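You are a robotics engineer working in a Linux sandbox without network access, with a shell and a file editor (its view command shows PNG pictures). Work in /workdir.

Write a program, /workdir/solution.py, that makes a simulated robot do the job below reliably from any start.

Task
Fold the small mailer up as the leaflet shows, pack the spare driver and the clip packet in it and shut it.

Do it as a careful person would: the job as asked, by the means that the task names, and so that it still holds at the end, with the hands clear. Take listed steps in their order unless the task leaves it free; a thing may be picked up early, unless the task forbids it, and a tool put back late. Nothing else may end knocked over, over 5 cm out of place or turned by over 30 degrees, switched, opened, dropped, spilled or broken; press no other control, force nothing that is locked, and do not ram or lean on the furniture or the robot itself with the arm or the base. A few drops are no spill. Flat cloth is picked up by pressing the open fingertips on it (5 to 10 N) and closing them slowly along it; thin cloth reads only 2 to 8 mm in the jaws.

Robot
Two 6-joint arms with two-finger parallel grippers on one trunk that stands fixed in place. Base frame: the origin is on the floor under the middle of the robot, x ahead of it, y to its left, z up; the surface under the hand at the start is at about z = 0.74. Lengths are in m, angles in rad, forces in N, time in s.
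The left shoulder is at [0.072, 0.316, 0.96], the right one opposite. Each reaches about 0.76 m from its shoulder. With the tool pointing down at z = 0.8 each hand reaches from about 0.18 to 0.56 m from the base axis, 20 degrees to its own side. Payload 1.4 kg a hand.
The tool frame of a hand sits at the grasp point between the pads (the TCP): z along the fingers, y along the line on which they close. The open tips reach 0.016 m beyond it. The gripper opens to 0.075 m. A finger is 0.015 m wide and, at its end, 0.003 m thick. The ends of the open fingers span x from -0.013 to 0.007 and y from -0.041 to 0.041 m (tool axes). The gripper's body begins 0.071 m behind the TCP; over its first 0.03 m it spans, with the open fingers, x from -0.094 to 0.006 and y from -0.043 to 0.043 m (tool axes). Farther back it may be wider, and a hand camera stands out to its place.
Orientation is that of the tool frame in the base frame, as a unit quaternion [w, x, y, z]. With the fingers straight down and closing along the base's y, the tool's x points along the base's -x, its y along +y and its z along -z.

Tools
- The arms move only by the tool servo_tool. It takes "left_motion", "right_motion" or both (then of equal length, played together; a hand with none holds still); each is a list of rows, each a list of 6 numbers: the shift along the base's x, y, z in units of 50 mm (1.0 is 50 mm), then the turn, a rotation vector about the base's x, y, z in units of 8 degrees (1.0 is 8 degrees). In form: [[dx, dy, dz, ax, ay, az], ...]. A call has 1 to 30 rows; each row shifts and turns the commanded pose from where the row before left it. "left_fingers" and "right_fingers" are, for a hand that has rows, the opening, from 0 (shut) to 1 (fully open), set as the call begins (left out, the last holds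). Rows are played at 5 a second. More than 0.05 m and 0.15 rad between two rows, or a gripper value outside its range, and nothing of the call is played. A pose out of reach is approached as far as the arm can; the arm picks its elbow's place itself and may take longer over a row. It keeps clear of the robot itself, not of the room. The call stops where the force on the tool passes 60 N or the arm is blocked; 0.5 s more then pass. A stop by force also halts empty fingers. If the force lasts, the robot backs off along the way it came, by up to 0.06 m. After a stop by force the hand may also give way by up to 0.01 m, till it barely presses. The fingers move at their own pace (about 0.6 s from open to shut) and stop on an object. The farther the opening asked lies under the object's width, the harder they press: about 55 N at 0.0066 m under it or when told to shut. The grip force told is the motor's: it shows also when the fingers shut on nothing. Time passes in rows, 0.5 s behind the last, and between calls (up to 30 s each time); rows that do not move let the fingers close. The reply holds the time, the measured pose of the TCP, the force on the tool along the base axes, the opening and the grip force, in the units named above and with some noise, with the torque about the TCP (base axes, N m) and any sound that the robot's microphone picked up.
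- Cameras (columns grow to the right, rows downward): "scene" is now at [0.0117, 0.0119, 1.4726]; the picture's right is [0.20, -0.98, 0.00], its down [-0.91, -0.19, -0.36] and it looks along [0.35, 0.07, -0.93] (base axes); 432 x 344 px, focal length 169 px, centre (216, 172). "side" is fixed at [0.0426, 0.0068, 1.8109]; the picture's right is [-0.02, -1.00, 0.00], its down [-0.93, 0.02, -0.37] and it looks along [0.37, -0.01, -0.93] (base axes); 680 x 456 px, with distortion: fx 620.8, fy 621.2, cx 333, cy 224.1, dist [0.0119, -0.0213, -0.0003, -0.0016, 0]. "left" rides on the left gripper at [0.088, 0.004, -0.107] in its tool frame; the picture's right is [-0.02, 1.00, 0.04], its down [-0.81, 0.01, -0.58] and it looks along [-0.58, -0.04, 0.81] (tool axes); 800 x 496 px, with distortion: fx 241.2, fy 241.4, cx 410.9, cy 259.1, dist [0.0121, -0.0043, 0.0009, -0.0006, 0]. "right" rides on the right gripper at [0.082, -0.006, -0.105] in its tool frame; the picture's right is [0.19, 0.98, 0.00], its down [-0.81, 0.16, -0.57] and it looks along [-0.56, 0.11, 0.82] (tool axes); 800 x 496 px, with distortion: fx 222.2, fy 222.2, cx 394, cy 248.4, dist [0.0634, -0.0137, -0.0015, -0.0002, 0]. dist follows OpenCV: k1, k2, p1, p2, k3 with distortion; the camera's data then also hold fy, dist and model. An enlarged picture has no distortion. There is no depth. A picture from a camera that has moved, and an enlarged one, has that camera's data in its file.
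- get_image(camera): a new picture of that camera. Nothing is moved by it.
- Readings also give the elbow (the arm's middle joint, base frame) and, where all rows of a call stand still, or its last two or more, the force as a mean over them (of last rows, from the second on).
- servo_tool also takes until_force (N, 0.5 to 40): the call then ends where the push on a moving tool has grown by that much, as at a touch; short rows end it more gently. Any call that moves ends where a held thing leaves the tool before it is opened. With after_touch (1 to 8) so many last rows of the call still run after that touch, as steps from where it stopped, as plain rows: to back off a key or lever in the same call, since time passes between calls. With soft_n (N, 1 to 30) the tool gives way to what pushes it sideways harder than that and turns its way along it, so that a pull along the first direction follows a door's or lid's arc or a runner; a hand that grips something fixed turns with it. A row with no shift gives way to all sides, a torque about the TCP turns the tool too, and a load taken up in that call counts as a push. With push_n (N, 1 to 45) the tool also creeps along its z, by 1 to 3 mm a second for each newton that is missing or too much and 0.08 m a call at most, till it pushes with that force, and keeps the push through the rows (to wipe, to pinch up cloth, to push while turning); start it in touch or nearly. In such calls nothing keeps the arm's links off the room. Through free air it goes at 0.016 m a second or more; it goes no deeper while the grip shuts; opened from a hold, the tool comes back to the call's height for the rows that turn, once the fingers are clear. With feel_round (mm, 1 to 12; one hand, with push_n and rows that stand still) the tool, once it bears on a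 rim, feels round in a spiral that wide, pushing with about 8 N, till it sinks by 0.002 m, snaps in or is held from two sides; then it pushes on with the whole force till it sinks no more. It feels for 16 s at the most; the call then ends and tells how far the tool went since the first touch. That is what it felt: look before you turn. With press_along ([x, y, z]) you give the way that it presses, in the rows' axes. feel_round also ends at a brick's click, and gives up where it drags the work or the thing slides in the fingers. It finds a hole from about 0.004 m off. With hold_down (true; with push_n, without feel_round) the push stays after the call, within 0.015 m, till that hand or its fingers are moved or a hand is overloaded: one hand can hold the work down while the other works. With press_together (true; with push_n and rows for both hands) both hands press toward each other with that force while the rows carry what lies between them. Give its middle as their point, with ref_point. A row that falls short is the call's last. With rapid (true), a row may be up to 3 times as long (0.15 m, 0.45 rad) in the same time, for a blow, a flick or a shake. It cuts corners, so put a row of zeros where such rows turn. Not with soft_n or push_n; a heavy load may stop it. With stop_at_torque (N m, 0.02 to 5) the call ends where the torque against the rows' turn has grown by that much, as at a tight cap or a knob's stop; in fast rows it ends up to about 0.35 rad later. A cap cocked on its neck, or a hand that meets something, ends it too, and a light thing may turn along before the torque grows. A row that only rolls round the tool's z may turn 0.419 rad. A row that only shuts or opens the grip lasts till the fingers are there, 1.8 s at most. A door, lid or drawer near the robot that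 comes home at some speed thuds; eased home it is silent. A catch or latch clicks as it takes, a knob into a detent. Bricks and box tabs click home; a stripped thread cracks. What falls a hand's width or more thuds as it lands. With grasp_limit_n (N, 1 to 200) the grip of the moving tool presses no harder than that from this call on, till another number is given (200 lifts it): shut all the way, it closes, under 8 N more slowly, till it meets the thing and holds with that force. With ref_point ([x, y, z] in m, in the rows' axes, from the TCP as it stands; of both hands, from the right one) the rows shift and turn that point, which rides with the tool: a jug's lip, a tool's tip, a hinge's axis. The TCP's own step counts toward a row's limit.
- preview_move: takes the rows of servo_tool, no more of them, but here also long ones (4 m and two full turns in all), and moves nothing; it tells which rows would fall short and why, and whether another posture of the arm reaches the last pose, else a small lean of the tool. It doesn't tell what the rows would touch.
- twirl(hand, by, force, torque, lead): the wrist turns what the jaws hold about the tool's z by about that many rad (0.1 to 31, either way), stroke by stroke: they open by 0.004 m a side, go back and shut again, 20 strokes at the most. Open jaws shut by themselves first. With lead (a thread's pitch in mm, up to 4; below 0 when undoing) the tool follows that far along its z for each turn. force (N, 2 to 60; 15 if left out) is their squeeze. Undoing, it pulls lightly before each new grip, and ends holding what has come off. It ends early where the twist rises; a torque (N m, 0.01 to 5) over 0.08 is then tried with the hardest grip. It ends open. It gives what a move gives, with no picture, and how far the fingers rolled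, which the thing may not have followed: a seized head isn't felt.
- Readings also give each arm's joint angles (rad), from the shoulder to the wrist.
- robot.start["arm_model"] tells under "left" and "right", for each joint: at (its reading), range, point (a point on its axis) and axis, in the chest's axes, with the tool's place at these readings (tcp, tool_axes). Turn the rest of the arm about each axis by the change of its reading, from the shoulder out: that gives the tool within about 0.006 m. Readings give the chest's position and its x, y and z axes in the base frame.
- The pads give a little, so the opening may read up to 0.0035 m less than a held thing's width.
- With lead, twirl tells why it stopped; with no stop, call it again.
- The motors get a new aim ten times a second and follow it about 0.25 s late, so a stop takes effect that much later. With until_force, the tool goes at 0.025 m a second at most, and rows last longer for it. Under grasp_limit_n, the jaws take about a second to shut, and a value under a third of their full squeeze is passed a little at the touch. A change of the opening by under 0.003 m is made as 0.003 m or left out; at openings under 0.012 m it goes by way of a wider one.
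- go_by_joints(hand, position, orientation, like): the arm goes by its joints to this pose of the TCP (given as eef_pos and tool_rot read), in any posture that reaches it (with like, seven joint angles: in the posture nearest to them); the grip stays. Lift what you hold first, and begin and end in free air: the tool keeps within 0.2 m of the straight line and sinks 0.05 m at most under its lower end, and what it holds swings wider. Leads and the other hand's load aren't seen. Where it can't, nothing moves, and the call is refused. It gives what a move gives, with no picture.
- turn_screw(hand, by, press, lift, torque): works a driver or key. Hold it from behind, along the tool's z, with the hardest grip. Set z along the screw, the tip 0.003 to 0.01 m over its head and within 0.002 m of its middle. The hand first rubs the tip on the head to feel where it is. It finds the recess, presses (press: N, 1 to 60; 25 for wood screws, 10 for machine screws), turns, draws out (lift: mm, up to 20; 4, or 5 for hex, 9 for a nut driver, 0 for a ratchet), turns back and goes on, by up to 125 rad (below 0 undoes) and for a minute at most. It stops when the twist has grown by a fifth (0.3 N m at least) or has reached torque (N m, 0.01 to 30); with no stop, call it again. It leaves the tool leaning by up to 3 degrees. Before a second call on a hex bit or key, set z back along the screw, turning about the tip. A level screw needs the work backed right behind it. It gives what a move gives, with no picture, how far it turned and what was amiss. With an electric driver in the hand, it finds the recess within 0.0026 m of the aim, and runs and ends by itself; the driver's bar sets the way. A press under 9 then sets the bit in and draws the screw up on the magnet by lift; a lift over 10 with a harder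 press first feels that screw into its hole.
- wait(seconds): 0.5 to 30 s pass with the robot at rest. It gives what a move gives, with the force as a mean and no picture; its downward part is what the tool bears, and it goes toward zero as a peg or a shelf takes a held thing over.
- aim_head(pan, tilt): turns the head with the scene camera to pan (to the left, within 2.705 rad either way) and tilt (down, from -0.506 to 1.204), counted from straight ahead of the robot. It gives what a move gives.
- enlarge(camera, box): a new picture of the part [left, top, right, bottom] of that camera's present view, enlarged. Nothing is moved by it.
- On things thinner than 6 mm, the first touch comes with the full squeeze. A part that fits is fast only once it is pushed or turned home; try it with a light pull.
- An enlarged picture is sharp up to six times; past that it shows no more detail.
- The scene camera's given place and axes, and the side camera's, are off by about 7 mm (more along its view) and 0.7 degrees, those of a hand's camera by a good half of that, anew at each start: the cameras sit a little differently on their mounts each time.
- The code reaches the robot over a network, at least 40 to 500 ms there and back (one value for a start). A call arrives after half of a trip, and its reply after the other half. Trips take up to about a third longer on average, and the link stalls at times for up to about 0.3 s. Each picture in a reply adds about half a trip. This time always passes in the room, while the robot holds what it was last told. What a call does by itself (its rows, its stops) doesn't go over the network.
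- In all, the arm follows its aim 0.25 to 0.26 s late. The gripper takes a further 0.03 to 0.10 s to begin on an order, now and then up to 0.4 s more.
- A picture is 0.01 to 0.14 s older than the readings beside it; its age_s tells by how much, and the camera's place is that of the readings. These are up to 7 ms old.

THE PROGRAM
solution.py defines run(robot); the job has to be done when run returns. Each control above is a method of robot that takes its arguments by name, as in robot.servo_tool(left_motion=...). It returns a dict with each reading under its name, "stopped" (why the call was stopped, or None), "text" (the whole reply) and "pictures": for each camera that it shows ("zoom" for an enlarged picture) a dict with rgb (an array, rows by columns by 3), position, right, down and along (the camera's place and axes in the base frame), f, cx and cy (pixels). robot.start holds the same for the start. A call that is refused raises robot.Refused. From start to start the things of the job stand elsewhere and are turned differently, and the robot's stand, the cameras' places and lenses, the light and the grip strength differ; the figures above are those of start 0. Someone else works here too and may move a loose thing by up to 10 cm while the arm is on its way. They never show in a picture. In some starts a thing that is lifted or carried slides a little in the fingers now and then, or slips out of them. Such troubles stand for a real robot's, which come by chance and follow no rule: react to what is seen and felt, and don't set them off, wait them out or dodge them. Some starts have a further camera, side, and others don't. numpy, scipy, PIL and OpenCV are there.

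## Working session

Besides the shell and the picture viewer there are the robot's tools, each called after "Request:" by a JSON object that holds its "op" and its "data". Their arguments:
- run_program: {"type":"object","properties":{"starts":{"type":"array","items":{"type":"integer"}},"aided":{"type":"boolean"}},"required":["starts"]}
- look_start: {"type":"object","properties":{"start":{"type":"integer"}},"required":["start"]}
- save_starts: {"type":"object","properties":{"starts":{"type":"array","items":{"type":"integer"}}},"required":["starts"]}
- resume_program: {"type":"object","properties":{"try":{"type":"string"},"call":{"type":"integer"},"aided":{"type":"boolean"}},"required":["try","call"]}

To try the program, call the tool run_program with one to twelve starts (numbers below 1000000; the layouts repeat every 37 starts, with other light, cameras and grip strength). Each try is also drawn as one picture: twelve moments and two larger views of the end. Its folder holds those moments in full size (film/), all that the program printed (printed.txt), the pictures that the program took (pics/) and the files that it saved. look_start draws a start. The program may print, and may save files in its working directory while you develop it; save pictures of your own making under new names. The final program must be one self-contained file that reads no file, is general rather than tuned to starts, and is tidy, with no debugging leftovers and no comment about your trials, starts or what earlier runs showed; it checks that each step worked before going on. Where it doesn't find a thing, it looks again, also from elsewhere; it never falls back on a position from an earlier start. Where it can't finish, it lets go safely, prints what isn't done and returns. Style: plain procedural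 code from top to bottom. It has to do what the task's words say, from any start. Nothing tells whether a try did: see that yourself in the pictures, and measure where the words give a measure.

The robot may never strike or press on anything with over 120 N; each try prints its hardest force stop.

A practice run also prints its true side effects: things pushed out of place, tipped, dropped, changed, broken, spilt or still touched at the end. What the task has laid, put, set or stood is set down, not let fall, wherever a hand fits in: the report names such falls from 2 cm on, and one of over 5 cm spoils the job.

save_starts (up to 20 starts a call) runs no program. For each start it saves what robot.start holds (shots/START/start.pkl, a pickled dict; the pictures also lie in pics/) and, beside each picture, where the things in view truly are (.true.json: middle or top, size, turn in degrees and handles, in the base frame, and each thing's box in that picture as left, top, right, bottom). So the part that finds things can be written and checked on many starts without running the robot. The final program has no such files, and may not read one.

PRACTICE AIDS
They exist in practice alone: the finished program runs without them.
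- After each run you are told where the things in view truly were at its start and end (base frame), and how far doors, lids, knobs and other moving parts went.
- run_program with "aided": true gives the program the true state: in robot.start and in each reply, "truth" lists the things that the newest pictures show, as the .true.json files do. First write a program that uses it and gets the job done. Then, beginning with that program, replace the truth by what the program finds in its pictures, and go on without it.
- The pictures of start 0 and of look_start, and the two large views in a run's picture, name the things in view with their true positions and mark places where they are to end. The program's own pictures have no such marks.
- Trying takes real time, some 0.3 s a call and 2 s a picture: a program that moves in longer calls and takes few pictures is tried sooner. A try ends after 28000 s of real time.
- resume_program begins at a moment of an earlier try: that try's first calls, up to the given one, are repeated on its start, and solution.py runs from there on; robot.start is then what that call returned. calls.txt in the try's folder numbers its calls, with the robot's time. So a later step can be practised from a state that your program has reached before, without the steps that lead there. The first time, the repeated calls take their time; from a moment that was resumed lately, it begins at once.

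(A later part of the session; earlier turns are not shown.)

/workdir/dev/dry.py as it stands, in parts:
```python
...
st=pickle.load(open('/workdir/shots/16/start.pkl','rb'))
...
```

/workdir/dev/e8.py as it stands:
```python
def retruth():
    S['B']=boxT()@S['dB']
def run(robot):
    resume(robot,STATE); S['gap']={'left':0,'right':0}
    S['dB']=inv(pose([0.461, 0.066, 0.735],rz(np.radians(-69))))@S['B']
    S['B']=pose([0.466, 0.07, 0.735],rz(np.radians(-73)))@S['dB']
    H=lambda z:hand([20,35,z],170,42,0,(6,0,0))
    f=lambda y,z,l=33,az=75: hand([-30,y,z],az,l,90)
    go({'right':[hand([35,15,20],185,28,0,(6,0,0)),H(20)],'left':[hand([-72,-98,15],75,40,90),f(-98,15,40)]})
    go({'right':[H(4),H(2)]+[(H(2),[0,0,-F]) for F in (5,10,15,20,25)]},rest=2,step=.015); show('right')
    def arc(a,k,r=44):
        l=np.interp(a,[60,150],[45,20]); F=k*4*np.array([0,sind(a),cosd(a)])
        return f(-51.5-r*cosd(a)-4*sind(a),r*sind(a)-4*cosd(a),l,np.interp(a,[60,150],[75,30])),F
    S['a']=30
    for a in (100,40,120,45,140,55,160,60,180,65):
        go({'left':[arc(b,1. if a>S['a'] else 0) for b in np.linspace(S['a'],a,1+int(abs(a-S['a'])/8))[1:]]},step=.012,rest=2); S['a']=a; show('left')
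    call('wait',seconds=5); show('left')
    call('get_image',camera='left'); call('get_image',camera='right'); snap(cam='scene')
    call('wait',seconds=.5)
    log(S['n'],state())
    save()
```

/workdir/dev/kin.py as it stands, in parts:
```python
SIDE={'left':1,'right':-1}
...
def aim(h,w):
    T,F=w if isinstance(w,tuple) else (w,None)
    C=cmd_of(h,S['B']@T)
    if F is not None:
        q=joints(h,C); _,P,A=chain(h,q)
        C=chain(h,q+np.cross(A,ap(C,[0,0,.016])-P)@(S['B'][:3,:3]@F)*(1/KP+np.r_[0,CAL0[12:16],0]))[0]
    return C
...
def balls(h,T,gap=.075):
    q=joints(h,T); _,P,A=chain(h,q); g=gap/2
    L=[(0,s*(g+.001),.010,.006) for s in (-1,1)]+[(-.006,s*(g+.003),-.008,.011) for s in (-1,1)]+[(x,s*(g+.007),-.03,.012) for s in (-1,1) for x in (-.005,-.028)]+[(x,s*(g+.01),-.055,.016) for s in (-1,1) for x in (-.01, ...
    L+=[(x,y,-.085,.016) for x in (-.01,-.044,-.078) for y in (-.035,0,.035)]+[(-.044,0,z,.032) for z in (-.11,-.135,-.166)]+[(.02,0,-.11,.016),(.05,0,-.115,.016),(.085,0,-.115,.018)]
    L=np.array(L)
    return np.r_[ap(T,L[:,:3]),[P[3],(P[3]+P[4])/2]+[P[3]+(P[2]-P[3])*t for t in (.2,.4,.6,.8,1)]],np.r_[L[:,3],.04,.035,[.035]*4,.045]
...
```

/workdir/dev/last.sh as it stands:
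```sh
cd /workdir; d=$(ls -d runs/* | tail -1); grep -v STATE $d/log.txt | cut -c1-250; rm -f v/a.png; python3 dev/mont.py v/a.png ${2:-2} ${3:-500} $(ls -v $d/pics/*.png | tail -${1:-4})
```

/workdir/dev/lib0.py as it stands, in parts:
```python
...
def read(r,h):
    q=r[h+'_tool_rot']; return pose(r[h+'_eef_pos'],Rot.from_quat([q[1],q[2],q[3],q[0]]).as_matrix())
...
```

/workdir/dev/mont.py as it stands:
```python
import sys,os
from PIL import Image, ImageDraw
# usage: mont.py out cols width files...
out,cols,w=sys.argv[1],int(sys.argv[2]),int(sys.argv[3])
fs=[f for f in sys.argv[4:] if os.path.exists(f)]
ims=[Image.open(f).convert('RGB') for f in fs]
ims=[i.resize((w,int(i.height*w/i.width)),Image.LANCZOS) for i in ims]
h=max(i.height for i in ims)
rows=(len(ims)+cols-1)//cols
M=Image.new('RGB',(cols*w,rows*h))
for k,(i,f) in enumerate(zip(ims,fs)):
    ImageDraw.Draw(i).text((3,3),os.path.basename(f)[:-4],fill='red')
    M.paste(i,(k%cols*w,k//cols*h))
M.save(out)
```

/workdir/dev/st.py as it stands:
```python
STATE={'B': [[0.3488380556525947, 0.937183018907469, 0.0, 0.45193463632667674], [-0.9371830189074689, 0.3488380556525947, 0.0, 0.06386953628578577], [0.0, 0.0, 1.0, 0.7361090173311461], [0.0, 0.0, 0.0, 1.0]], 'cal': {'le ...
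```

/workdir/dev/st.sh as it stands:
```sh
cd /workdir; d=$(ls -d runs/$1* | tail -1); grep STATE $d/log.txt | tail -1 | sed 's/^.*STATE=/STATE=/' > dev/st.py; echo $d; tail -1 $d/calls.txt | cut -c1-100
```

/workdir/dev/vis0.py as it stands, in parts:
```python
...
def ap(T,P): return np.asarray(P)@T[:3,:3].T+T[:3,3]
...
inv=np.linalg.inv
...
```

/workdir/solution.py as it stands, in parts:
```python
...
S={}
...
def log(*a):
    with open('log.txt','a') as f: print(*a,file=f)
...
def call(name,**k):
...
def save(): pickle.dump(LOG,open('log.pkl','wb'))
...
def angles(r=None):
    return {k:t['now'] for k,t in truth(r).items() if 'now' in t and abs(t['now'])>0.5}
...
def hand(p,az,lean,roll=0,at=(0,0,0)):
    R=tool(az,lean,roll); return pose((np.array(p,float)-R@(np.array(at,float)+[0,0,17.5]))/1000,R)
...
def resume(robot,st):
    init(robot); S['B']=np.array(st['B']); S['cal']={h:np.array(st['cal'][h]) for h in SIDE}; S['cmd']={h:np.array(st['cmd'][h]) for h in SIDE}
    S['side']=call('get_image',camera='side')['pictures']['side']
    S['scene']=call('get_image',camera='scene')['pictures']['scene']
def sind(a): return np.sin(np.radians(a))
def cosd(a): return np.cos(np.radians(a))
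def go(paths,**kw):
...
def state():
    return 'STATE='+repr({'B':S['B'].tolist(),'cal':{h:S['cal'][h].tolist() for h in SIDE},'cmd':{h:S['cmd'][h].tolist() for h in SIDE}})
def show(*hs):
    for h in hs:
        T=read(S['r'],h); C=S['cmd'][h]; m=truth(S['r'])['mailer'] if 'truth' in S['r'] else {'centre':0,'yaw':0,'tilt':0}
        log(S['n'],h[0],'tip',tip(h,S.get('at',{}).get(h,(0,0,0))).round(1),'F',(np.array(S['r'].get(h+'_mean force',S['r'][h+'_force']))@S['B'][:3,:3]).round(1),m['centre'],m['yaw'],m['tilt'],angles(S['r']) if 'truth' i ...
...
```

Request:
{"op": "resume_program", "data": {"try": "016_start16", "call": 76, "aided": true}}

```text
start 16: the program ran to its end; ended at 274 s after 19 calls; force stops 0; side effects: spares is still touched; picture: runs/018_start16/film.png
truly, at the start (base frame, m): small mailer middle [0.461, 0.066, 0.735], turned -69.0 degrees; spare driver middle [0.463, -0.136, 0.742], turned -58.0 degrees; small mailer inside top [0.464, 0.067, 0.736], turned -69.0 degrees; clip packet middle [0.419, 0.393, 0.741], turned 6.0 degrees; small mailer left front ear middle [0.349, 0.139, 0.735], turned to -0.0 degrees (shut 90.0, open 0.0); small mailer left wall top middle [0.408, 0.206, 0.735], turned to -0.0 degrees (shut 90.0, open 0.0); small mailer left inner wall middle [0.397, 0.236, 0.735], turned to -0.0 degrees (shut 90.0, open 0.0); small mailer left outer wall middle [0.419, 0.176, 0.735], turned to -0.0 degrees (shut 90.0, open 0.0); small mailer front wall middle [0.386, 0.038, 0.735], turned to 0.0 degrees (shut 90.0, open 0.0); small mailer left back ear middle [0.497, 0.194, 0.735], turned to 0.0 degrees (shut 90.0, open 0.0); small mailer back wall middle [0.536, 0.095, 0.735], turned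 to -0.0 degrees (shut 90.0, open 0.0); small mailer right front ear middle [0.425, -0.062, 0.735], turned to -0.0 degrees (shut 90.0, open 0.0); small mailer left lid wing middle [0.576, 0.214, 0.735], turned to 0.0 degrees (shut 90.0, open 0.0); small mailer right outer wall middle [0.502, -0.044, 0.735], turned to -0.0 degrees (shut 90.0, open 0.0); small mailer lid middle [0.61, 0.122, 0.735], turned to -0.0 degrees (shut 90.0, open 0.0); small mailer right wall top middle [0.514, -0.074, 0.735], turned to -0.0 degrees (shut 90.0, open 0.0)
truly, at the end (base frame, m): small mailer middle [0.466, 0.069, 0.735], turned -73.0 degrees; spare driver middle [0.459, -0.137, 0.742], turned -62.0 degrees; small mailer inside top [0.469, 0.07, 0.736], turned -73.0 degrees; clip packet middle [0.419, 0.393, 0.741], turned 6.0 degrees; small mailer front wall middle [0.415, 0.054, 0.764], turned to 88.5 degrees (shut 90.0, open 0.0); small mailer back wall middle [0.543, 0.092, 0.735], turned to 0.0 degrees (shut 90.0, open 0.0); small mailer left front ear middle [0.374, 0.15, 0.762], turned to -34.6 degrees (shut 90.0, open 0.0); small mailer right back ear middle [0.572, -0.011, 0.735], turned to 0.0 degrees (shut 90.0, open 0.0); small mailer right outer wall middle [0.499, -0.043, 0.735], turned to 0.0 degrees (shut 90.0, open 0.0); small mailer right front ear middle [0.433, -0.048, 0.762], turned to -34.6 degrees (shut 90.0, open 0.0); small mailer left outer wall middle [0.432, 0.182, 0.735], turned to 0.0 degrees (shut 90.0, open 0.0); small mailer right wall top middle [0.508, -0.074, 0.735], turned to -0.0 degrees (shut 90.0, open 0.0); small mailer lid middle [0.618, 0.115, 0.735], turned to -0.0 degrees (shut 90.0, open 0.0); small mailer left back ear middle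 [0.511, 0.195, 0.735], turned to 0.0 degrees (shut 90.0, open 0.0); small mailer right lid wing middle [0.647, 0.021, 0.735], turned to 0.0 degrees (shut 90.0, open 0.0); small mailer left wall top middle [0.423, 0.213, 0.735], turned to -0.0 degrees (shut 90.0, open 0.0)
truly, parts that move: small mailer left front ear turns from 90 (shut) to 0 (open) degrees: -0 at the start, -52.7 to -0 on the way, -34.6 at the end; small mailer left wall top turns from 90 (shut) to 0 (open) degrees: -0 at the start, -0 to -0 on the way, -0 at the end; small mailer left inner wall turns from 90 (shut) to 0 (open) degrees: -0 at the start, -0 to -0 on the way, -0 at the end; small mailer left outer wall turns from 90 (shut) to 0 (open) degrees: -0 at the start, -0 to -0 on the way, 0 at the end; small mailer front wall turns from 90 (shut) to 0 (open) degrees: 0 at the start, 0 to 154.3 on the way, 88.5 at the end; small mailer left back ear turns from 90 (shut) to 0 (open) degrees: 0 at the start, 0 to 0 on the way, 0 at the end; small mailer back wall turns from 90 (shut) to 0 (open) degrees: -0 at the start, -0 to -0 on the way, 0 at the end; small mailer right front ear turns from 90 (shut) to 0 (open) degrees: -0 at the start, -52.7 to -0 on the way, -34.6 at the end
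```

```bash
cd /workdir && bash dev/last.sh 3 3 500
```

```text
4 r tip [18.6 26.9 -5.4] F [-2.1  3.3 24.6] [0.465, 0.069, 0.735] -73.0 0 {'front wall': 49.8}
5 l tip [-30.1 -46.2  46.8] F [ 0.6 -2.9 -0.7] [0.465, 0.069, 0.735] -73.0 0 {'front wall': 100.5}
6 l tip [-30.8 -88.8  26.8] F [-0.1  0.4  0.7] [0.465, 0.069, 0.735] -73.0 0 {'front wall': 53.9}
7 l tip [-33.5 -33.4  41.6] F [-0.9 -3.5  1.5] [0.466, 0.069, 0.735] -73.0 0 {'front wall': 117.7}
8 l tip [-31.  -85.7  29.9] F [-0.9  0.1  1. ] [0.466, 0.069, 0.735] -73.0 0 {'front wall': 62.0}
9 l tip [-33.7 -21.8  33.1] F [-2.2 -3.9  4.5] [0.466, 0.069, 0.735] -73.0 0 {'front wall': 135.4, 'left front ear': -2.0, 'right front ear': -2.0}
10 l tip [-31.9 -81.9  33.9] F [-2.   0.3  1. ] [0.466, 0.069, 0.735] -73.0 0 {'front wall': 72.0, 'left front ear': -1.3, 'right front ear': -1.3}
11 l tip [-34.  -16.1  28.6] F [-2.9 -5.1 12. ] [0.466, 0.069, 0.735] -73.0 0 {'front wall': 143.3, 'left front ear': -18.4, 'right front ear': -18.4}
12 l tip [-32.7 -78.6  36.6] F [-1.7 -0.4  1.3] [0.466, 0.069, 0.735] -73.0 0 {'front wall': 80.0, 'left front ear': -6.1, 'right front ear': -6.1}
13 l tip [-33.8 -11.4  19.7] F [-4.8 -6.5 18.4] [0.466, 0.069, 0.735] -73.0 0 {'front wall': 154.3, 'left front ear': -52.7, 'right front ear': -52.7}
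14 l tip [-32.6 -75.2  38.5] F [-2.2  0.1  1.2] [0.466, 0.069, 0.735] -73.0 0 {'front wall': 88.5, 'left front ear': -34.6, 'right front ear': -34.6}
15 l tip [-32.6 -75.2  38.5] F [-0.9  0.   0.4] [0.466, 0.069, 0.735] -73.0 0 {'front wall': 88.5, 'left front ear': -34.6, 'right front ear': -34.6}
```

```bash
cd /workdir
cat dev/e5.py; cut -c1-200 runs/010_start6/log.txt | grep -v STATE | head -30
```

```text
def run(robot):
    resume(robot,STATE)
    H=lambda z:hand([-10,30,z],170,30,0,(6,0,0))
    go({'right':H(60)},right_fingers=0)
    go({'right':[H(4),H(2)]+[(H(2),[0,0,-F]) for F in (5,10,15,20)]},rest=2,step=.015); show('right')
    for lean,op,N,up in ((25,.25,5,1),(12,.25,5,1),(40,.25,5,1),(25,.25,7,1.5)):
        at=(0,-op*37.5,0); S['at']={'left':at}
        f=lambda y,z: hand([-40,y,z],90,lean,90,at)
        go({'left':[f(-125,50),f(-114,10)]},left_fingers=op)
        go({'left':[f(-112,0),(f(-112,-1),[0,0,-2])]},rest=2); show('left')
        go({'left':[(f(-111,-1.5),[0,2.5,-2]),(f(-109,-1.5),[0,N,-2])]},rest=2,step=.004); show('left')
        def arc(a,r=57.5): return (f(-51.5-r*cosd(a),r*sind(a)-1),[0,N*cosd(a)+up*sind(a),-N*sind(a)+up*cosd(a)])
        for a in (3,6,10,15,20,30,45,60):
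            go({'left':arc(a)},step=.004); show('left')
            if a>8 and angles().get('front wall',0)<2: break
        call('get_image',camera='left')
        go({'left':[f(-51.5-75*cosd(a),75*sind(a)),f(-135,70)]},rest=2,step=.01); show('left')
        if angles().get('front wall',0)>4: break
    call('wait',seconds=5); show('left')
    call('wait',seconds=20); show('left')
    log(S['n'],state())
    save()
4 r tip [-6.6 25.  -4.6] F [-0.9  0.4 19.4] [0.466, 0.007, 0.746] -107.0 0 {}
6 l tip [ -42.4 -115.4   -2.1] F [ 0.7 -1.2  4. ] [0.466, 0.007, 0.746] -107.0 0 {}
7 l tip [ -39.7 -106.9   -1.3] F [-1.3 -5.9  1.5] [0.466, 0.007, 0.746] -107.0 0 {}
8 l tip [ -39.6 -106.2    0.8] F [-0.2 -4.1 -1.2] [0.466, 0.007, 0.746] -107.0 0 {'front wall': 1.6}
9 l tip [ -39.5 -106.1    2.6] F [-0.7 -4.9 -2.3] [0.466, 0.007, 0.746] -107.0 0 {'front wall': 3.4}
10 l tip [-32.2 -78.2  26.5] F [-0.5 -1.8 -0.2] [0.466, 0.007, 0.746] -107.0 0 {'front wall': 0.9}
12 l tip [ -43.5 -135.5   66.5] F [-0.3  0.3 -1.4] [0.466, 0.007, 0.746] -107.0 0 {'front wall': 0.9}
14 l tip [ -42.9 -118.8   23. ] F [-0.2 -0.1 -0.3] [0.466, 0.007, 0.746] -107.0 0 {'front wall': 0.9}
15 l tip [ -42.1 -116.3   23. ] F [-0.5 -1.4 -0.1] [0.466, 0.007, 0.746] -107.0 0 {'front wall': 0.9}
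16 l tip [ -41.8 -109.5   31.6] F [-1.2 -3.6  0.4] [0.466, 0.007, 0.746] -107.0 0 {'front wall': 0.9}
17 l tip [ -41.  -110.6   33.3] F [ 0.6  1.3 -2.3] [0.466, 0.007, 0.746] -107.0 0 {'front wall': 0.9}
18 l tip [ -42.  -109.9   37.3] F [ 1.7  3.3 -1.7] [0.466, 0.007, 0.746] -107.0 0 {'front wall': 0.9}
20 l tip [ -53.2 -180.3   80.3] F [-0.3 -0.4 -1.1] [0.466, 0.007, 0.746] -107.0 0 {'front wall': 0.9}
22 l tip [ -53.  -164.     2.9] F [ 0.4 -0.1  0.9] [0.466, 0.007, 0.746] -107.0 0 {'front wall': 0.9}
23 l tip [ -42.6 -133.2   23. ] F [-0.4 -0.2 -0.9] [0.466, 0.007, 0.746] -107.0 0 {'front wall': 0.9}
24 l tip [ -39.8 -122.5   40.1] F [ 0.2 -0.3 -1.1] [0.466, 0.007, 0.746] -107.0 0 {'front wall': 0.9}
25 l tip [ -39.7 -122.3   42.6] F [ 0.6 -0.7 -0.8] [0.466, 0.007, 0.746] -107.0 0 {'front wall': 0.9}
26 l tip [ -40.4 -122.8   45.2] F [ 0.8  0.7 -1.9] [0.466, 0.007, 0.746] -107.0 0 {'front wall': 0.9}
28 l tip [ -51.8 -180.3   79.1] F [-0.7 -0.3 -1.3] [0.466, 0.007, 0.746] -107.0 0 {'front wall': 0.9}
30 l tip [ -52.2 -163.3    6.8] F [0.2 0.6 0.4] [0.466, 0.007, 0.746] -107.0 0 {'front wall': 0.9}
31 l tip [ -37.6 -109.8   34.7] F [ 0.3  0.5 -0.6] [0.466, 0.007, 0.746] -107.0 0 {'front wall': 0.9}
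32 l tip [-35.1 -96.4  52.6] F [ 0.9  0.3 -0.8] [0.466, 0.007, 0.746] -107.0 0 {'front wall': 0.9}
33 l tip [-35.8 -97.7  54.4] F [ 0.1  0.3 -0.6] [0.466, 0.007, 0.746] -107.0 0 {'front wall': 0.9}
34 l tip [-36.4 -98.9  55.6] F [-0.6 -0.6 -0.1] [0.466, 0.007, 0.746] -107.0 0 {'front wall': 0.9}
36 l tip [ -52.7 -179.6   82.3] F [ 0.   0.8 -1.2] [0.466, 0.007, 0.746] -107.0 0 {'front wall': 0.9}
37 l tip [ -52.7 -179.6   82.2] F [-0.3  0.3 -0.6] [0.466, 0.007, 0.746] -107.0 0 {'front wall': 0.9}
38 l tip [ -52.7 -179.6   82.2] F [-0.1  0.3 -0.6] [0.466, 0.007, 0.746] -107.0 0 {'front wall': 0.9}
```

```bash
cd /workdir && cat > dev/e5.py <<'E'
def run(robot):
    resume(robot,STATE)
    H=lambda z:hand([0,35,z],170,35,0,(6,0,0))
    go({'right':H(60)},right_fingers=0)
    go({'right':[H(4),H(2)]+[(H(2),[0,0,-F]) for F in (5,10,15,20,25)]},rest=2,step=.015); show('right')
    for lean,op,N,up,top in ((10,.6,2,.3,8),(25,.3,2,.3,8),(10,0,2,.3,8),(25,.3,3,.5,25)):
        at=(0,op*37.5,0); S['at']={'left':at}
        f=lambda x,z: hand([x,-28,z],0,lean,-90,at)
        log('--side',lean,op,N)
        go({'left':[f(-225,40),f(-216,10)]},left_fingers=op)
        go({'left':[f(-215,0),(f(-215,-1),[0,0,-1.5])]},rest=2); show('left')
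        go({'left':[(f(-211,-1.5),[1.5,0,-1.5]),(f(-208.7,-1.5),[N,0,-1.5])]},step=.004); show('left')
        def arc(a,r=120): return (f(-88.3-r*cosd(a),r*sind(a)-1),[N*cosd(a)+up*sind(a),0,-N*sind(a)+up*cosd(a)])
        go({'left':[arc(a) for a in np.arange(4,top+1,4)]},step=.02); show('left')
        call('wait',seconds=2); show('left')
        go({'left':[f(-88.3-140*cosd(top),140*sind(top)),f(-235,60)]},step=.02); show('left')
    go({'left':hand([-160,-100,90],45,10,0)})
    for lean,op,N,up in ((10,.6,8,1.5),(25,.25,8,1.5),(8,0,8,1.5),(10,.6,12,1.5),(35,.25,8,1.5)):
        at=(0,-op*37.5,0); S['at']={'left':at}
        f=lambda y,z: hand([-25,y,z],90,lean,90,at)
        log('--front',lean,op,N)
        go({'left':[f(-125,50),f(-114,10)]},left_fingers=op)
        go({'left':[f(-113,0),(f(-113,-1),[0,0,-2])]},rest=2); show('left')
        go({'left':[(f(-111,-1.5),[0,2.5,-2]),(f(-109,-1.5),[0,N,-2])]},step=.008); show('left')
        def arc(a,r=57.5): return (f(-51.5-r*cosd(a),r*sind(a)-1),[0,N*cosd(a)+up*sind(a),-N*sind(a)+up*cosd(a)])
        go({'left':[arc(a) for a in (5,10,17,25,35)]},step=.02); show('left')
        call('wait',seconds=2); show('left')
        go({'left':[f(-51.5-75*cosd(35),75*sind(35)),f(-135,70)]},rest=2,step=.02); show('left')
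        if angles().get('front wall',0)>4: break
    log(S['n'],state())
    save()
E
cat dev/{lib0,vis0,kin,st6,e5}.py > solution.py; python3 dev/dry.py
```

```text
REACH 16 left 1 -0.12 [0.   1.37 0.29 1.65 0.46 0.31]
REACH 28 left 1 -0.12 [0.   1.37 0.29 1.65 0.46 0.31]
ARMS 32 1 2
ARMS 33 0 -2
ARMS 45 1 0
ARMS 50 1 -2
ARMS 51 0 -4
calls 59
```

```bash
cd /workdir && sed -i 's/hand(\[0,35,z\],170,35/hand([8,38,z],170,38/; s/hand(\[x,-28,z\],0,lean,-90,at)/hand([x,-35,z],12,lean,-90,at)/; s/(25,.3,2,.3,8)/(20,.3,2,.3,8)/; s/(25,.3,3,.5,25)/(20,.3,3,.5,25)/' dev/e5.py && cat dev/{lib0,vis0,kin,st6,e5}.py > solution.py; python3 dev/dry.py
```

```text
calls 59
```

Request:
{"op": "resume_program", "data": {"try": "006_start6", "call": 34, "aided": true}}

```text
start 6: the program ran to its end; ended at 114 s after 32 calls; force stops 0; side effects: spares is still touched; spares front is still touched; picture: runs/019_start6/film.png
truly, at the start (base frame, m): small mailer middle [0.466, 0.007, 0.746], turned -107.0 degrees; spare driver middle [0.401, -0.362, 0.754], turned 126.0 degrees; small mailer inside top [0.47, 0.006, 0.748], turned -107.0 degrees; clip packet middle [0.589, 0.258, 0.753], turned -145.0 degrees; small mailer right front ear middle [0.359, -0.073, 0.746], turned to -0.0 degrees (shut 90.0, open 0.0); small mailer right inner wall middle [0.414, -0.167, 0.746], turned to -0.0 degrees (shut 90.0, open 0.0); small mailer right wall top middle [0.423, -0.137, 0.746], turned to -0.0 degrees (shut 90.0, open 0.0); small mailer right outer wall middle [0.432, -0.106, 0.746], turned to -0.0 degrees (shut 90.0, open 0.0); small mailer front wall middle [0.389, 0.03, 0.746], turned to 0.0 degrees (shut 90.0, open 0.0); small mailer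 right back ear middle [0.511, -0.119, 0.746], turned to 0.0 degrees (shut 90.0, open 0.0); small mailer back wall middle [0.543, -0.017, 0.746], turned to -0.0 degrees (shut 90.0, open 0.0); small mailer right lid wing middle [0.591, -0.133, 0.746], turned to 0.0 degrees (shut 90.0, open 0.0); small mailer left front ear middle [0.422, 0.132, 0.746], turned to -0.0 degrees (shut 90.0, open 0.0); small mailer left outer wall middle [0.5, 0.119, 0.746], turned to -0.0 degrees (shut 90.0, open 0.0); small mailer lid middle [0.619, -0.039, 0.746], turned to -0.0 degrees (shut 90.0, open 0.0); small mailer left back ear middle [0.573, 0.087, 0.746], turned to 0.0 degrees (shut 90.0, open 0.0)
truly, at the end (base frame, m): small mailer middle [0.466, 0.006, 0.746], turned -107.0 degrees; spare driver middle [0.401, -0.362, 0.754], turned 126.0 degrees; small mailer inside top [0.47, 0.005, 0.748], turned -107.0 degrees; clip packet middle [0.589, 0.258, 0.753], turned -145.0 degrees; small mailer front wall middle [0.389, 0.03, 0.746], turned to -0.0 degrees (shut 90.0, open 0.0); small mailer back wall middle [0.543, -0.017, 0.746], turned to 0.0 degrees (shut 90.0, open 0.0); small mailer left front ear middle [0.421, 0.132, 0.746], turned to 0.0 degrees (shut 90.0, open 0.0); small mailer right back ear middle [0.511, -0.119, 0.746], turned to 0.0 degrees (shut 90.0, open 0.0); small mailer right outer wall middle [0.432, -0.106, 0.746], turned to 0.0 degrees (shut 90.0, open 0.0); small mailer lid middle [0.619, -0.04, 0.746], turned to -0.0 degrees (shut 90.0, open 0.0); small mailer left outer wall middle [0.5, 0.119, 0.746], turned to 0.5 degrees (shut 90.0, open 0.0); small mailer left back ear middle [0.573, 0.086, 0.746], turned to 0.0 degrees (shut 90.0, open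 0.0); small mailer right front ear middle [0.359, -0.074, 0.746], turned to 0.0 degrees (shut 90.0, open 0.0); small mailer right wall top middle [0.423, -0.137, 0.746], turned to -0.0 degrees (shut 90.0, open 0.0); small mailer right lid wing middle [0.591, -0.134, 0.746], turned to 0.0 degrees (shut 90.0, open 0.0); small mailer left wall top middle [0.509, 0.15, 0.747], turned to -0.6 degrees (shut 90.0, open 0.0)
truly, parts that move: small mailer right front ear turns from 90 (shut) to 0 (open) degrees: -0 at the start, -0 to -0 on the way, 0 at the end; small mailer right inner wall turns from 90 (shut) to 0 (open) degrees: -0 at the start, -0 to -0 on the way, -0 at the end; small mailer right wall top turns from 90 (shut) to 0 (open) degrees: -0 at the start, -0 to -0 on the way, -0 at the end; small mailer right outer wall turns from 90 (shut) to 0 (open) degrees: -0 at the start, -0 to -0 on the way, 0 at the end; small mailer front wall turns from 90 (shut) to 0 (open) degrees: 0 at the start, 0 to 0 on the way, -0 at the end; small mailer right back ear turns from 90 (shut) to 0 (open) degrees: 0 at the start, 0 to 0 on the way, 0 at the end; small mailer back wall turns from 90 (shut) to 0 (open) degrees: -0 at the start, -0 to -0 on the way, 0 at the end; small mailer right lid wing turns from 90 (shut) to 0 (open) degrees: 0 at the start, 0 to 0 on the way, 0 at the end
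```

```bash
cd /workdir && bash dev/last.sh 3 3 500
```

```text
4 r tip [14.7 30.9 -9.2] F [-1.9  2.  23.7] [0.466, 0.007, 0.746] -107.0 0 {}
--side 10 0.6 2
6 l tip [-218.5  -34.6   -1.7] F [-0.3 -1.7  3.2] [0.466, 0.007, 0.746] -107.0 0 {}
7 l tip [-208.3  -33.8   -1.4] F [-1.7 -1.3  0.6] [0.466, 0.007, 0.746] -107.0 0 {}
8 l tip [-207.4  -34.4    9.5] F [-2.8  1.1 -1.8] [0.466, 0.007, 0.746] -107.0 0 {'left inner wall': 1.3, 'left wall top': 1.6, 'left outer wall': 3.4}
9 l tip [-207.4  -34.5    9.3] F [-2.   0.7 -0.9] [0.466, 0.007, 0.746] -107.0 0 {'left inner wall': 1.3, 'left wall top': 1.6, 'left outer wall': 3.4}
10 l tip [-235.8  -36.7   54.9] F [ 2.1 -5.7 -0.5] [0.466, 0.007, 0.746] -107.0 0 {'left inner wall': 1.3, 'left wall top': 1.2}
--side 20 0.3 2
12 l tip [-220.   -33.8   -0.9] F [-0.6 -0.6  4.7] [0.466, 0.007, 0.746] -107.0 0 {'left inner wall': 1.3, 'left wall top': 1.2}
13 l tip [-207.4  -32.8   -0.7] F [-3.3  5.2  3. ] [0.466, 0.007, 0.746] -107.0 0 {'left inner wall': 1.1, 'left wall top': 1.1}
14 l tip [-206.3  -34.1   10.2] F [-2.6  1.8 -0.7] [0.466, 0.007, 0.746] -107.0 0 {'left inner wall': 1.7, 'left wall top': 2.1, 'left outer wall': 4.3}
15 l tip [-206.4  -34.2   10.2] F [-1.8  1.1 -0.9] [0.466, 0.007, 0.746] -107.0 0 {'left inner wall': 1.7, 'left wall top': 2.1, 'left outer wall': 4.4}
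16 l tip [-234.7  -35.6   56.2] F [-0.7  3.7 -1. ] [0.466, 0.007, 0.746] -107.0 0 {'left inner wall': 1.2, 'left wall top': 1.1}
--side 10 0 2
18 l tip [-217.3  -34.4   -2. ] F [-0.1 -2.2  3. ] [0.466, 0.007, 0.746] -107.0 0 {'left inner wall': 1.2, 'left wall top': 1.1}
19 l tip [-209.9  -34.    -1.6] F [-3.7  0.4  3. ] [0.466, 0.007, 0.746] -107.0 0 {'left inner wall': 1.2, 'left wall top': 1.1}
20 l tip [-208.7  -35.6    9.3] F [-2.6  1.8 -0.8] [0.466, 0.007, 0.746] -107.0 0 {'left inner wall': 1.7, 'left wall top': 2.1, 'left outer wall': 4.3}
21 l tip [-208.7  -35.6    9.5] F [-2.  -0.3 -0.7] [0.466, 0.007, 0.746] -107.0 0 {'left inner wall': 1.9, 'left wall top': 2.3, 'left outer wall': 4.3}
22 l tip [-235.   -35.2   55. ] F [ 1.1 -3.5  0.5] [0.466, 0.007, 0.746] -107.0 0 {'left inner wall': 1.2, 'left wall top': 1.0}
--side 20 0.3 3
24 l tip [-219.3  -33.6   -1.2] F [ 0.7 -2.4  2.6] [0.466, 0.007, 0.746] -107.0 0 {'left inner wall': 1.2, 'left wall top': 1.0}
25 l tip [-207.6  -33.4   -0.5] F [-3.   2.5  1.5] [0.466, 0.007, 0.746] -107.0 0 {'left inner wall': 1.1, 'left wall top': 1.0}
26 l tip [-198.2  -34.4   40.4] F [-1.9  0.4 -0.3] [0.466, 0.007, 0.746] -107.0 0 {'left inner wall': 8.6, 'left wall top': 9.5, 'left outer wall': 12.1}
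27 l tip [-198.2  -34.5   40.5] F [-2.5  0.4 -0.7] [0.466, 0.007, 0.746] -107.0 0 {'left inner wall': 8.6, 'left wall top': 9.5, 'left outer wall': 12.2}
28 l tip [-236.   -34.    61.6] F [ 1.6 -5.4 -0.1] [0.466, 0.007, 0.746] -107.0 0 {'left wall top': -0.6}
--front 10 0.6 8
31 l tip [ -26.2 -115.6   -2.6] F [-0.4 -1.9  3.5] [0.466, 0.006, 0.746] -107.0 0 {'left wall top': -0.6}
TEXT 32 left hand out of reach, approached as far as the arm can: row 11 (row 11: the arm would meet the other arm; short by 0.008 m and 0.017 rad)
```

```bash
cd /workdir && cat > /tmp/t.py <<'E'
exec(open('dev/lib0.py').read());exec(open('dev/vis0.py').read());exec(open('dev/kin.py').read());exec(open('dev/st6.py').read())
S['B']=np.array(STATE['B']); S['cal']={h:np.array(STATE['cal'][h]) for h in SIDE}
H=hand([8,38,2],170,38,0,(6,0,0))
f=lambda y,z: hand([-25,y,z],90,10,90,(0,-.6*37.5,0))
for N in (2.5,4,5,6,7,8):
  L=aim('left',(f(-109,-1.5),[0,N,-2]))
  for R in (aim('right',(H,[0,0,-25])),aim('right',hand([14.7,31,-9],170,38,0))):
    (A,a),(B,c)=balls('left',L,.045),balls('right',R,0); D=(np.linalg.norm(A[:,None]-B,axis=2)-a[:,None]-c)
    print(N,round(D.min()*1000),np.unravel_index(D.argmin(),D.shape),ap(inv(S['B'])@L,[0,0,.016]),ap(inv(S['B'])@R,[0,0,.016]))
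E
python3 /tmp/t.py; tail -2 runs/019_start6/calls.txt | cut -c1-300
```

```text
2.5 33 (np.int64(22), np.int64(30)) [-0.0281 -0.0733  0.0007] [ 0.13   -0.0673 -0.1036]
2.5 13 (np.int64(13), np.int64(16)) [-0.0281 -0.0733  0.0007] [ 0.0097  0.0273 -0.005 ]
4 29 (np.int64(22), np.int64(30)) [-0.0254 -0.0598  0.006 ] [ 0.13   -0.0673 -0.1036]
4 2 (np.int64(13), np.int64(19)) [-0.0254 -0.0598  0.006 ] [ 0.0097  0.0273 -0.005 ]
5 27 (np.int64(22), np.int64(30)) [-0.0237 -0.0509  0.0098] [ 0.13   -0.0673 -0.1036]
5 -5 (np.int64(13), np.int64(19)) [-0.0237 -0.0509  0.0098] [ 0.0097  0.0273 -0.005 ]
6 25 (np.int64(22), np.int64(29)) [-0.0221 -0.0421  0.014 ] [ 0.13   -0.0673 -0.1036]
6 -13 (np.int64(13), np.int64(19)) [-0.0221 -0.0421  0.014 ] [ 0.0097  0.0273 -0.005 ]
7 22 (np.int64(22), np.int64(29)) [-0.0205 -0.0334  0.0184] [ 0.13   -0.0673 -0.1036]
7 -20 (np.int64(13), np.int64(19)) [-0.0205 -0.0334  0.0184] [ 0.0097  0.0273 -0.005 ]
8 20 (np.int64(22), np.int64(29)) [-0.019  -0.0247  0.0231] [ 0.13   -0.0673 -0.1036]
8 -24 (np.int64(13), np.int64(19)) [-0.019  -0.0247  0.0231] [ 0.0097  0.0273 -0.005 ]
65 110.7 s servo_tool
66 113.5 s servo_tool
```

```bash
cd /workdir
python3 - <<'E'
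s=open('/workdir/dev/e8.py').read()
a=s.index("    for a in (100"); b=s.index("    call('wait',seconds=5)")
s=s[:a]+'''    for a,w in ((115,0),(40,0),(115,0),(40,0),(115,0),(40,0),(115,5),(40,0),(115,30),(40,10),(115,30),(115,30),(40,0),(132,10),(50,0)):
        if a!=S['a']: go({'left':[arc(b,1. if a>S['a'] else 0) for b in np.linspace(S['a'],a,1+int(abs(a-S['a'])/8))[1:]]},step=.012,rest=2); S['a']=a; show('left')
        if w: call('wait',seconds=w); log('waited',w); show('left')
    save()
'''
open('/workdir/dev/e9.py','w').write(s)
E
cat dev/{lib0,vis0,kin,st,e9}.py > solution.py; python3 dev/dry.py
```

```text
calls 24
```

Request:
{"op": "resume_program", "data": {"try": "016_start16", "call": 76, "aided": true}}

```text
start 16: the program ran to its end; ended at 397 s after 24 calls; force stops 0; side effects: spares is still touched; picture: runs/020_start16/film.png
truly, at the start (base frame, m): small mailer middle [0.461, 0.066, 0.735], turned -69.0 degrees; spare driver middle [0.463, -0.136, 0.742], turned -58.0 degrees; small mailer inside top [0.464, 0.067, 0.736], turned -69.0 degrees; clip packet middle [0.419, 0.393, 0.741], turned 6.0 degrees; small mailer left front ear middle [0.349, 0.139, 0.735], turned to -0.0 degrees (shut 90.0, open 0.0); small mailer left wall top middle [0.408, 0.206, 0.735], turned to -0.0 degrees (shut 90.0, open 0.0); small mailer left inner wall middle [0.397, 0.236, 0.735], turned to -0.0 degrees (shut 90.0, open 0.0); small mailer left outer wall middle [0.419, 0.176, 0.735], turned to -0.0 degrees (shut 90.0, open 0.0); small mailer front wall middle [0.386, 0.038, 0.735], turned to 0.0 degrees (shut 90.0, open 0.0); small mailer left back ear middle [0.497, 0.194, 0.735], turned to 0.0 degrees (shut 90.0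, open 0.0); small mailer back wall middle [0.536, 0.095, 0.735], turned to -0.0 degrees (shut 90.0, open 0.0); small mailer right front ear middle [0.425, -0.062, 0.735], turned to -0.0 degrees (shut 90.0, open 0.0); small mailer left lid wing middle [0.576, 0.214, 0.735], turned to 0.0 degrees (shut 90.0, open 0.0); small mailer right outer wall middle [0.502, -0.044, 0.735], turned to -0.0 degrees (shut 90.0, open 0.0); small mailer lid middle [0.61, 0.122, 0.735], turned to -0.0 degrees (shut 90.0, open 0.0); small mailer right wall top middle [0.514, -0.074, 0.735], turned to -0.0 degrees (shut 90.0, open 0.0)
truly, at the end (base frame, m): small mailer middle [0.465, 0.068, 0.735], turned -73.0 degrees; spare driver middle [0.458, -0.137, 0.742], turned -63.0 degrees; small mailer inside top [0.468, 0.069, 0.736], turned -73.0 degrees; clip packet middle [0.419, 0.393, 0.741], turned 6.0 degrees; small mailer front wall middle [0.409, 0.052, 0.763], turned to 77.8 degrees (shut 90.0, open 0.0); small mailer back wall middle [0.542, 0.091, 0.735], turned to 0.0 degrees (shut 90.0, open 0.0); small mailer left front ear middle [0.379, 0.155, 0.762], turned to -0.0 degrees (shut 90.0, open 0.0); small mailer right back ear middle [0.571, -0.012, 0.735], turned to 0.0 degrees (shut 90.0, open 0.0); small mailer right outer wall middle [0.498, -0.045, 0.735], turned to 0.0 degrees (shut 90.0, open 0.0); small mailer right front ear middle [0.44, -0.051, 0.762], turned to -0.0 degrees (shut 90.0, open 0.0); small mailer lid middle [0.617, 0.114, 0.735], turned to -0.0 degrees (shut 90.0, open 0.0); small mailer right wall top middle [0.507, -0.076, 0.735], turned to 0.0 degrees (shut 90.0, open 0.0); small mailer left outer wall middle [0.431, 0.181, 0.735], turned to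 0.0 degrees (shut 90.0, open 0.0); small mailer left back ear middle [0.51, 0.194, 0.735], turned to 0.0 degrees (shut 90.0, open 0.0); small mailer right lid wing middle [0.646, 0.02, 0.735], turned to 0.0 degrees (shut 90.0, open 0.0); small mailer left wall top middle [0.422, 0.212, 0.735], turned to -0.0 degrees (shut 90.0, open 0.0)
truly, parts that move: small mailer left front ear turns from 90 (shut) to 0 (open) degrees: -0 at the start, -0 to -0 on the way, -0 at the end; small mailer left wall top turns from 90 (shut) to 0 (open) degrees: -0 at the start, -0 to -0 on the way, -0 at the end; small mailer left inner wall turns from 90 (shut) to 0 (open) degrees: -0 at the start, -0 to -0 on the way, -0 at the end; small mailer left outer wall turns from 90 (shut) to 0 (open) degrees: -0 at the start, -0 to -0 on the way, 0 at the end; small mailer front wall turns from 90 (shut) to 0 (open) degrees: 0 at the start, 0 to 131.3 on the way, 77.8 at the end; small mailer left back ear turns from 90 (shut) to 0 (open) degrees: 0 at the start, 0 to 0 on the way, 0 at the end; small mailer back wall turns from 90 (shut) to 0 (open) degrees: -0 at the start, -0 to -0 on the way, 0 at the end; small mailer right front ear turns from 90 (shut) to 0 (open) degrees: -0 at the start, -0 to -0 on the way, -0 at the end
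```

```bash
cd /workdir && cut -c1-200 runs/020*/log.txt
```

```text
4 r tip [18.6 26.1 -5.7] F [-2.   3.1 24.7] [0.464, 0.068, 0.735] -73.0 0 {'front wall': 49.8}
5 l tip [-31.4 -37.8  42.4] F [-1.6 -4.   1.3] [0.464, 0.068, 0.735] -73.0 0 {'front wall': 113.8}
6 l tip [-30.6 -89.5  26.7] F [0.1 0.4 1. ] [0.464, 0.068, 0.735] -73.0 0 {'front wall': 58.6}
7 l tip [-32.6 -36.7  43.2] F [-2.  -3.6  1.2] [0.464, 0.068, 0.735] -73.0 0 {'front wall': 114.4}
8 l tip [-30.  -89.1  26.7] F [-0.3  0.1  0.9] [0.464, 0.068, 0.735] -73.0 0 {'front wall': 62.5}
9 l tip [-32.2 -34.9  43.3] F [-1.4 -3.3  1.1] [0.464, 0.068, 0.735] -73.0 0 {'front wall': 116.4}
10 l tip [-31.1 -90.7  26.3] F [-0.5  0.3  1.3] [0.464, 0.068, 0.735] -73.0 0 {'front wall': 65.1}
11 l tip [-32.  -35.5  44.7] F [-1.3 -3.4  1. ] [0.464, 0.068, 0.735] -73.0 0 {'front wall': 115.0}
waited 5
12 l tip [-32.  -35.3  44.3] F [-0.6 -2.3  1.3] [0.464, 0.068, 0.735] -73.0 0 {'front wall': 115.4}
13 l tip [-30.5 -89.7  27. ] F [0.1 0.4 1.2] [0.464, 0.068, 0.735] -73.0 0 {'front wall': 67.3}
14 l tip [-32.  -34.3  44. ] F [-0.3 -3.   0.7] [0.464, 0.068, 0.735] -73.0 0 {'front wall': 116.7}
waited 30
15 l tip [-32.  -34.3  44. ] F [-0.3 -2.4  0.8] [0.465, 0.068, 0.735] -73.0 0 {'front wall': 116.7}
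16 l tip [-30.4 -90.9  26.3] F [0.6 0.2 0.9] [0.465, 0.068, 0.735] -73.0 0 {'front wall': 68.8}
waited 10
17 l tip [-30.4 -90.9  26.3] F [0.1 0.1 0.5] [0.465, 0.068, 0.735] -73.0 0 {'front wall': 68.8}
18 l tip [-31.6 -34.7  43.8] F [-1.2 -3.   0.9] [0.465, 0.068, 0.735] -73.0 0 {'front wall': 116.4}
waited 30
19 l tip [-31.6 -34.7  43.8] F [-0.4 -2.4  1. ] [0.465, 0.068, 0.735] -73.0 0 {'front wall': 116.4}
waited 30
20 l tip [-31.6 -34.6  43.8] F [-0.4 -2.4  1. ] [0.465, 0.068, 0.735] -73.0 0 {'front wall': 116.4}
21 l tip [-30.7 -90.6  25.6] F [-0.1  0.2  1.3] [0.465, 0.068, 0.735] -73.0 0 {'front wall': 68.8}
22 l tip [-32.2 -23.5  38. ] F [-0.8 -3.   2.1] [0.465, 0.068, 0.735] -73.0 0 {'front wall': 131.3}
waited 10
23 l tip [-32.2 -23.5  38. ] F [-0.5 -2.1  2.1] [0.465, 0.068, 0.735] -73.0 0 {'front wall': 131.3}
24 l tip [-31.1 -84.8  31.5] F [-0.1  0.7  0.5] [0.465, 0.068, 0.735] -73.0 0 {'front wall': 77.8}
```

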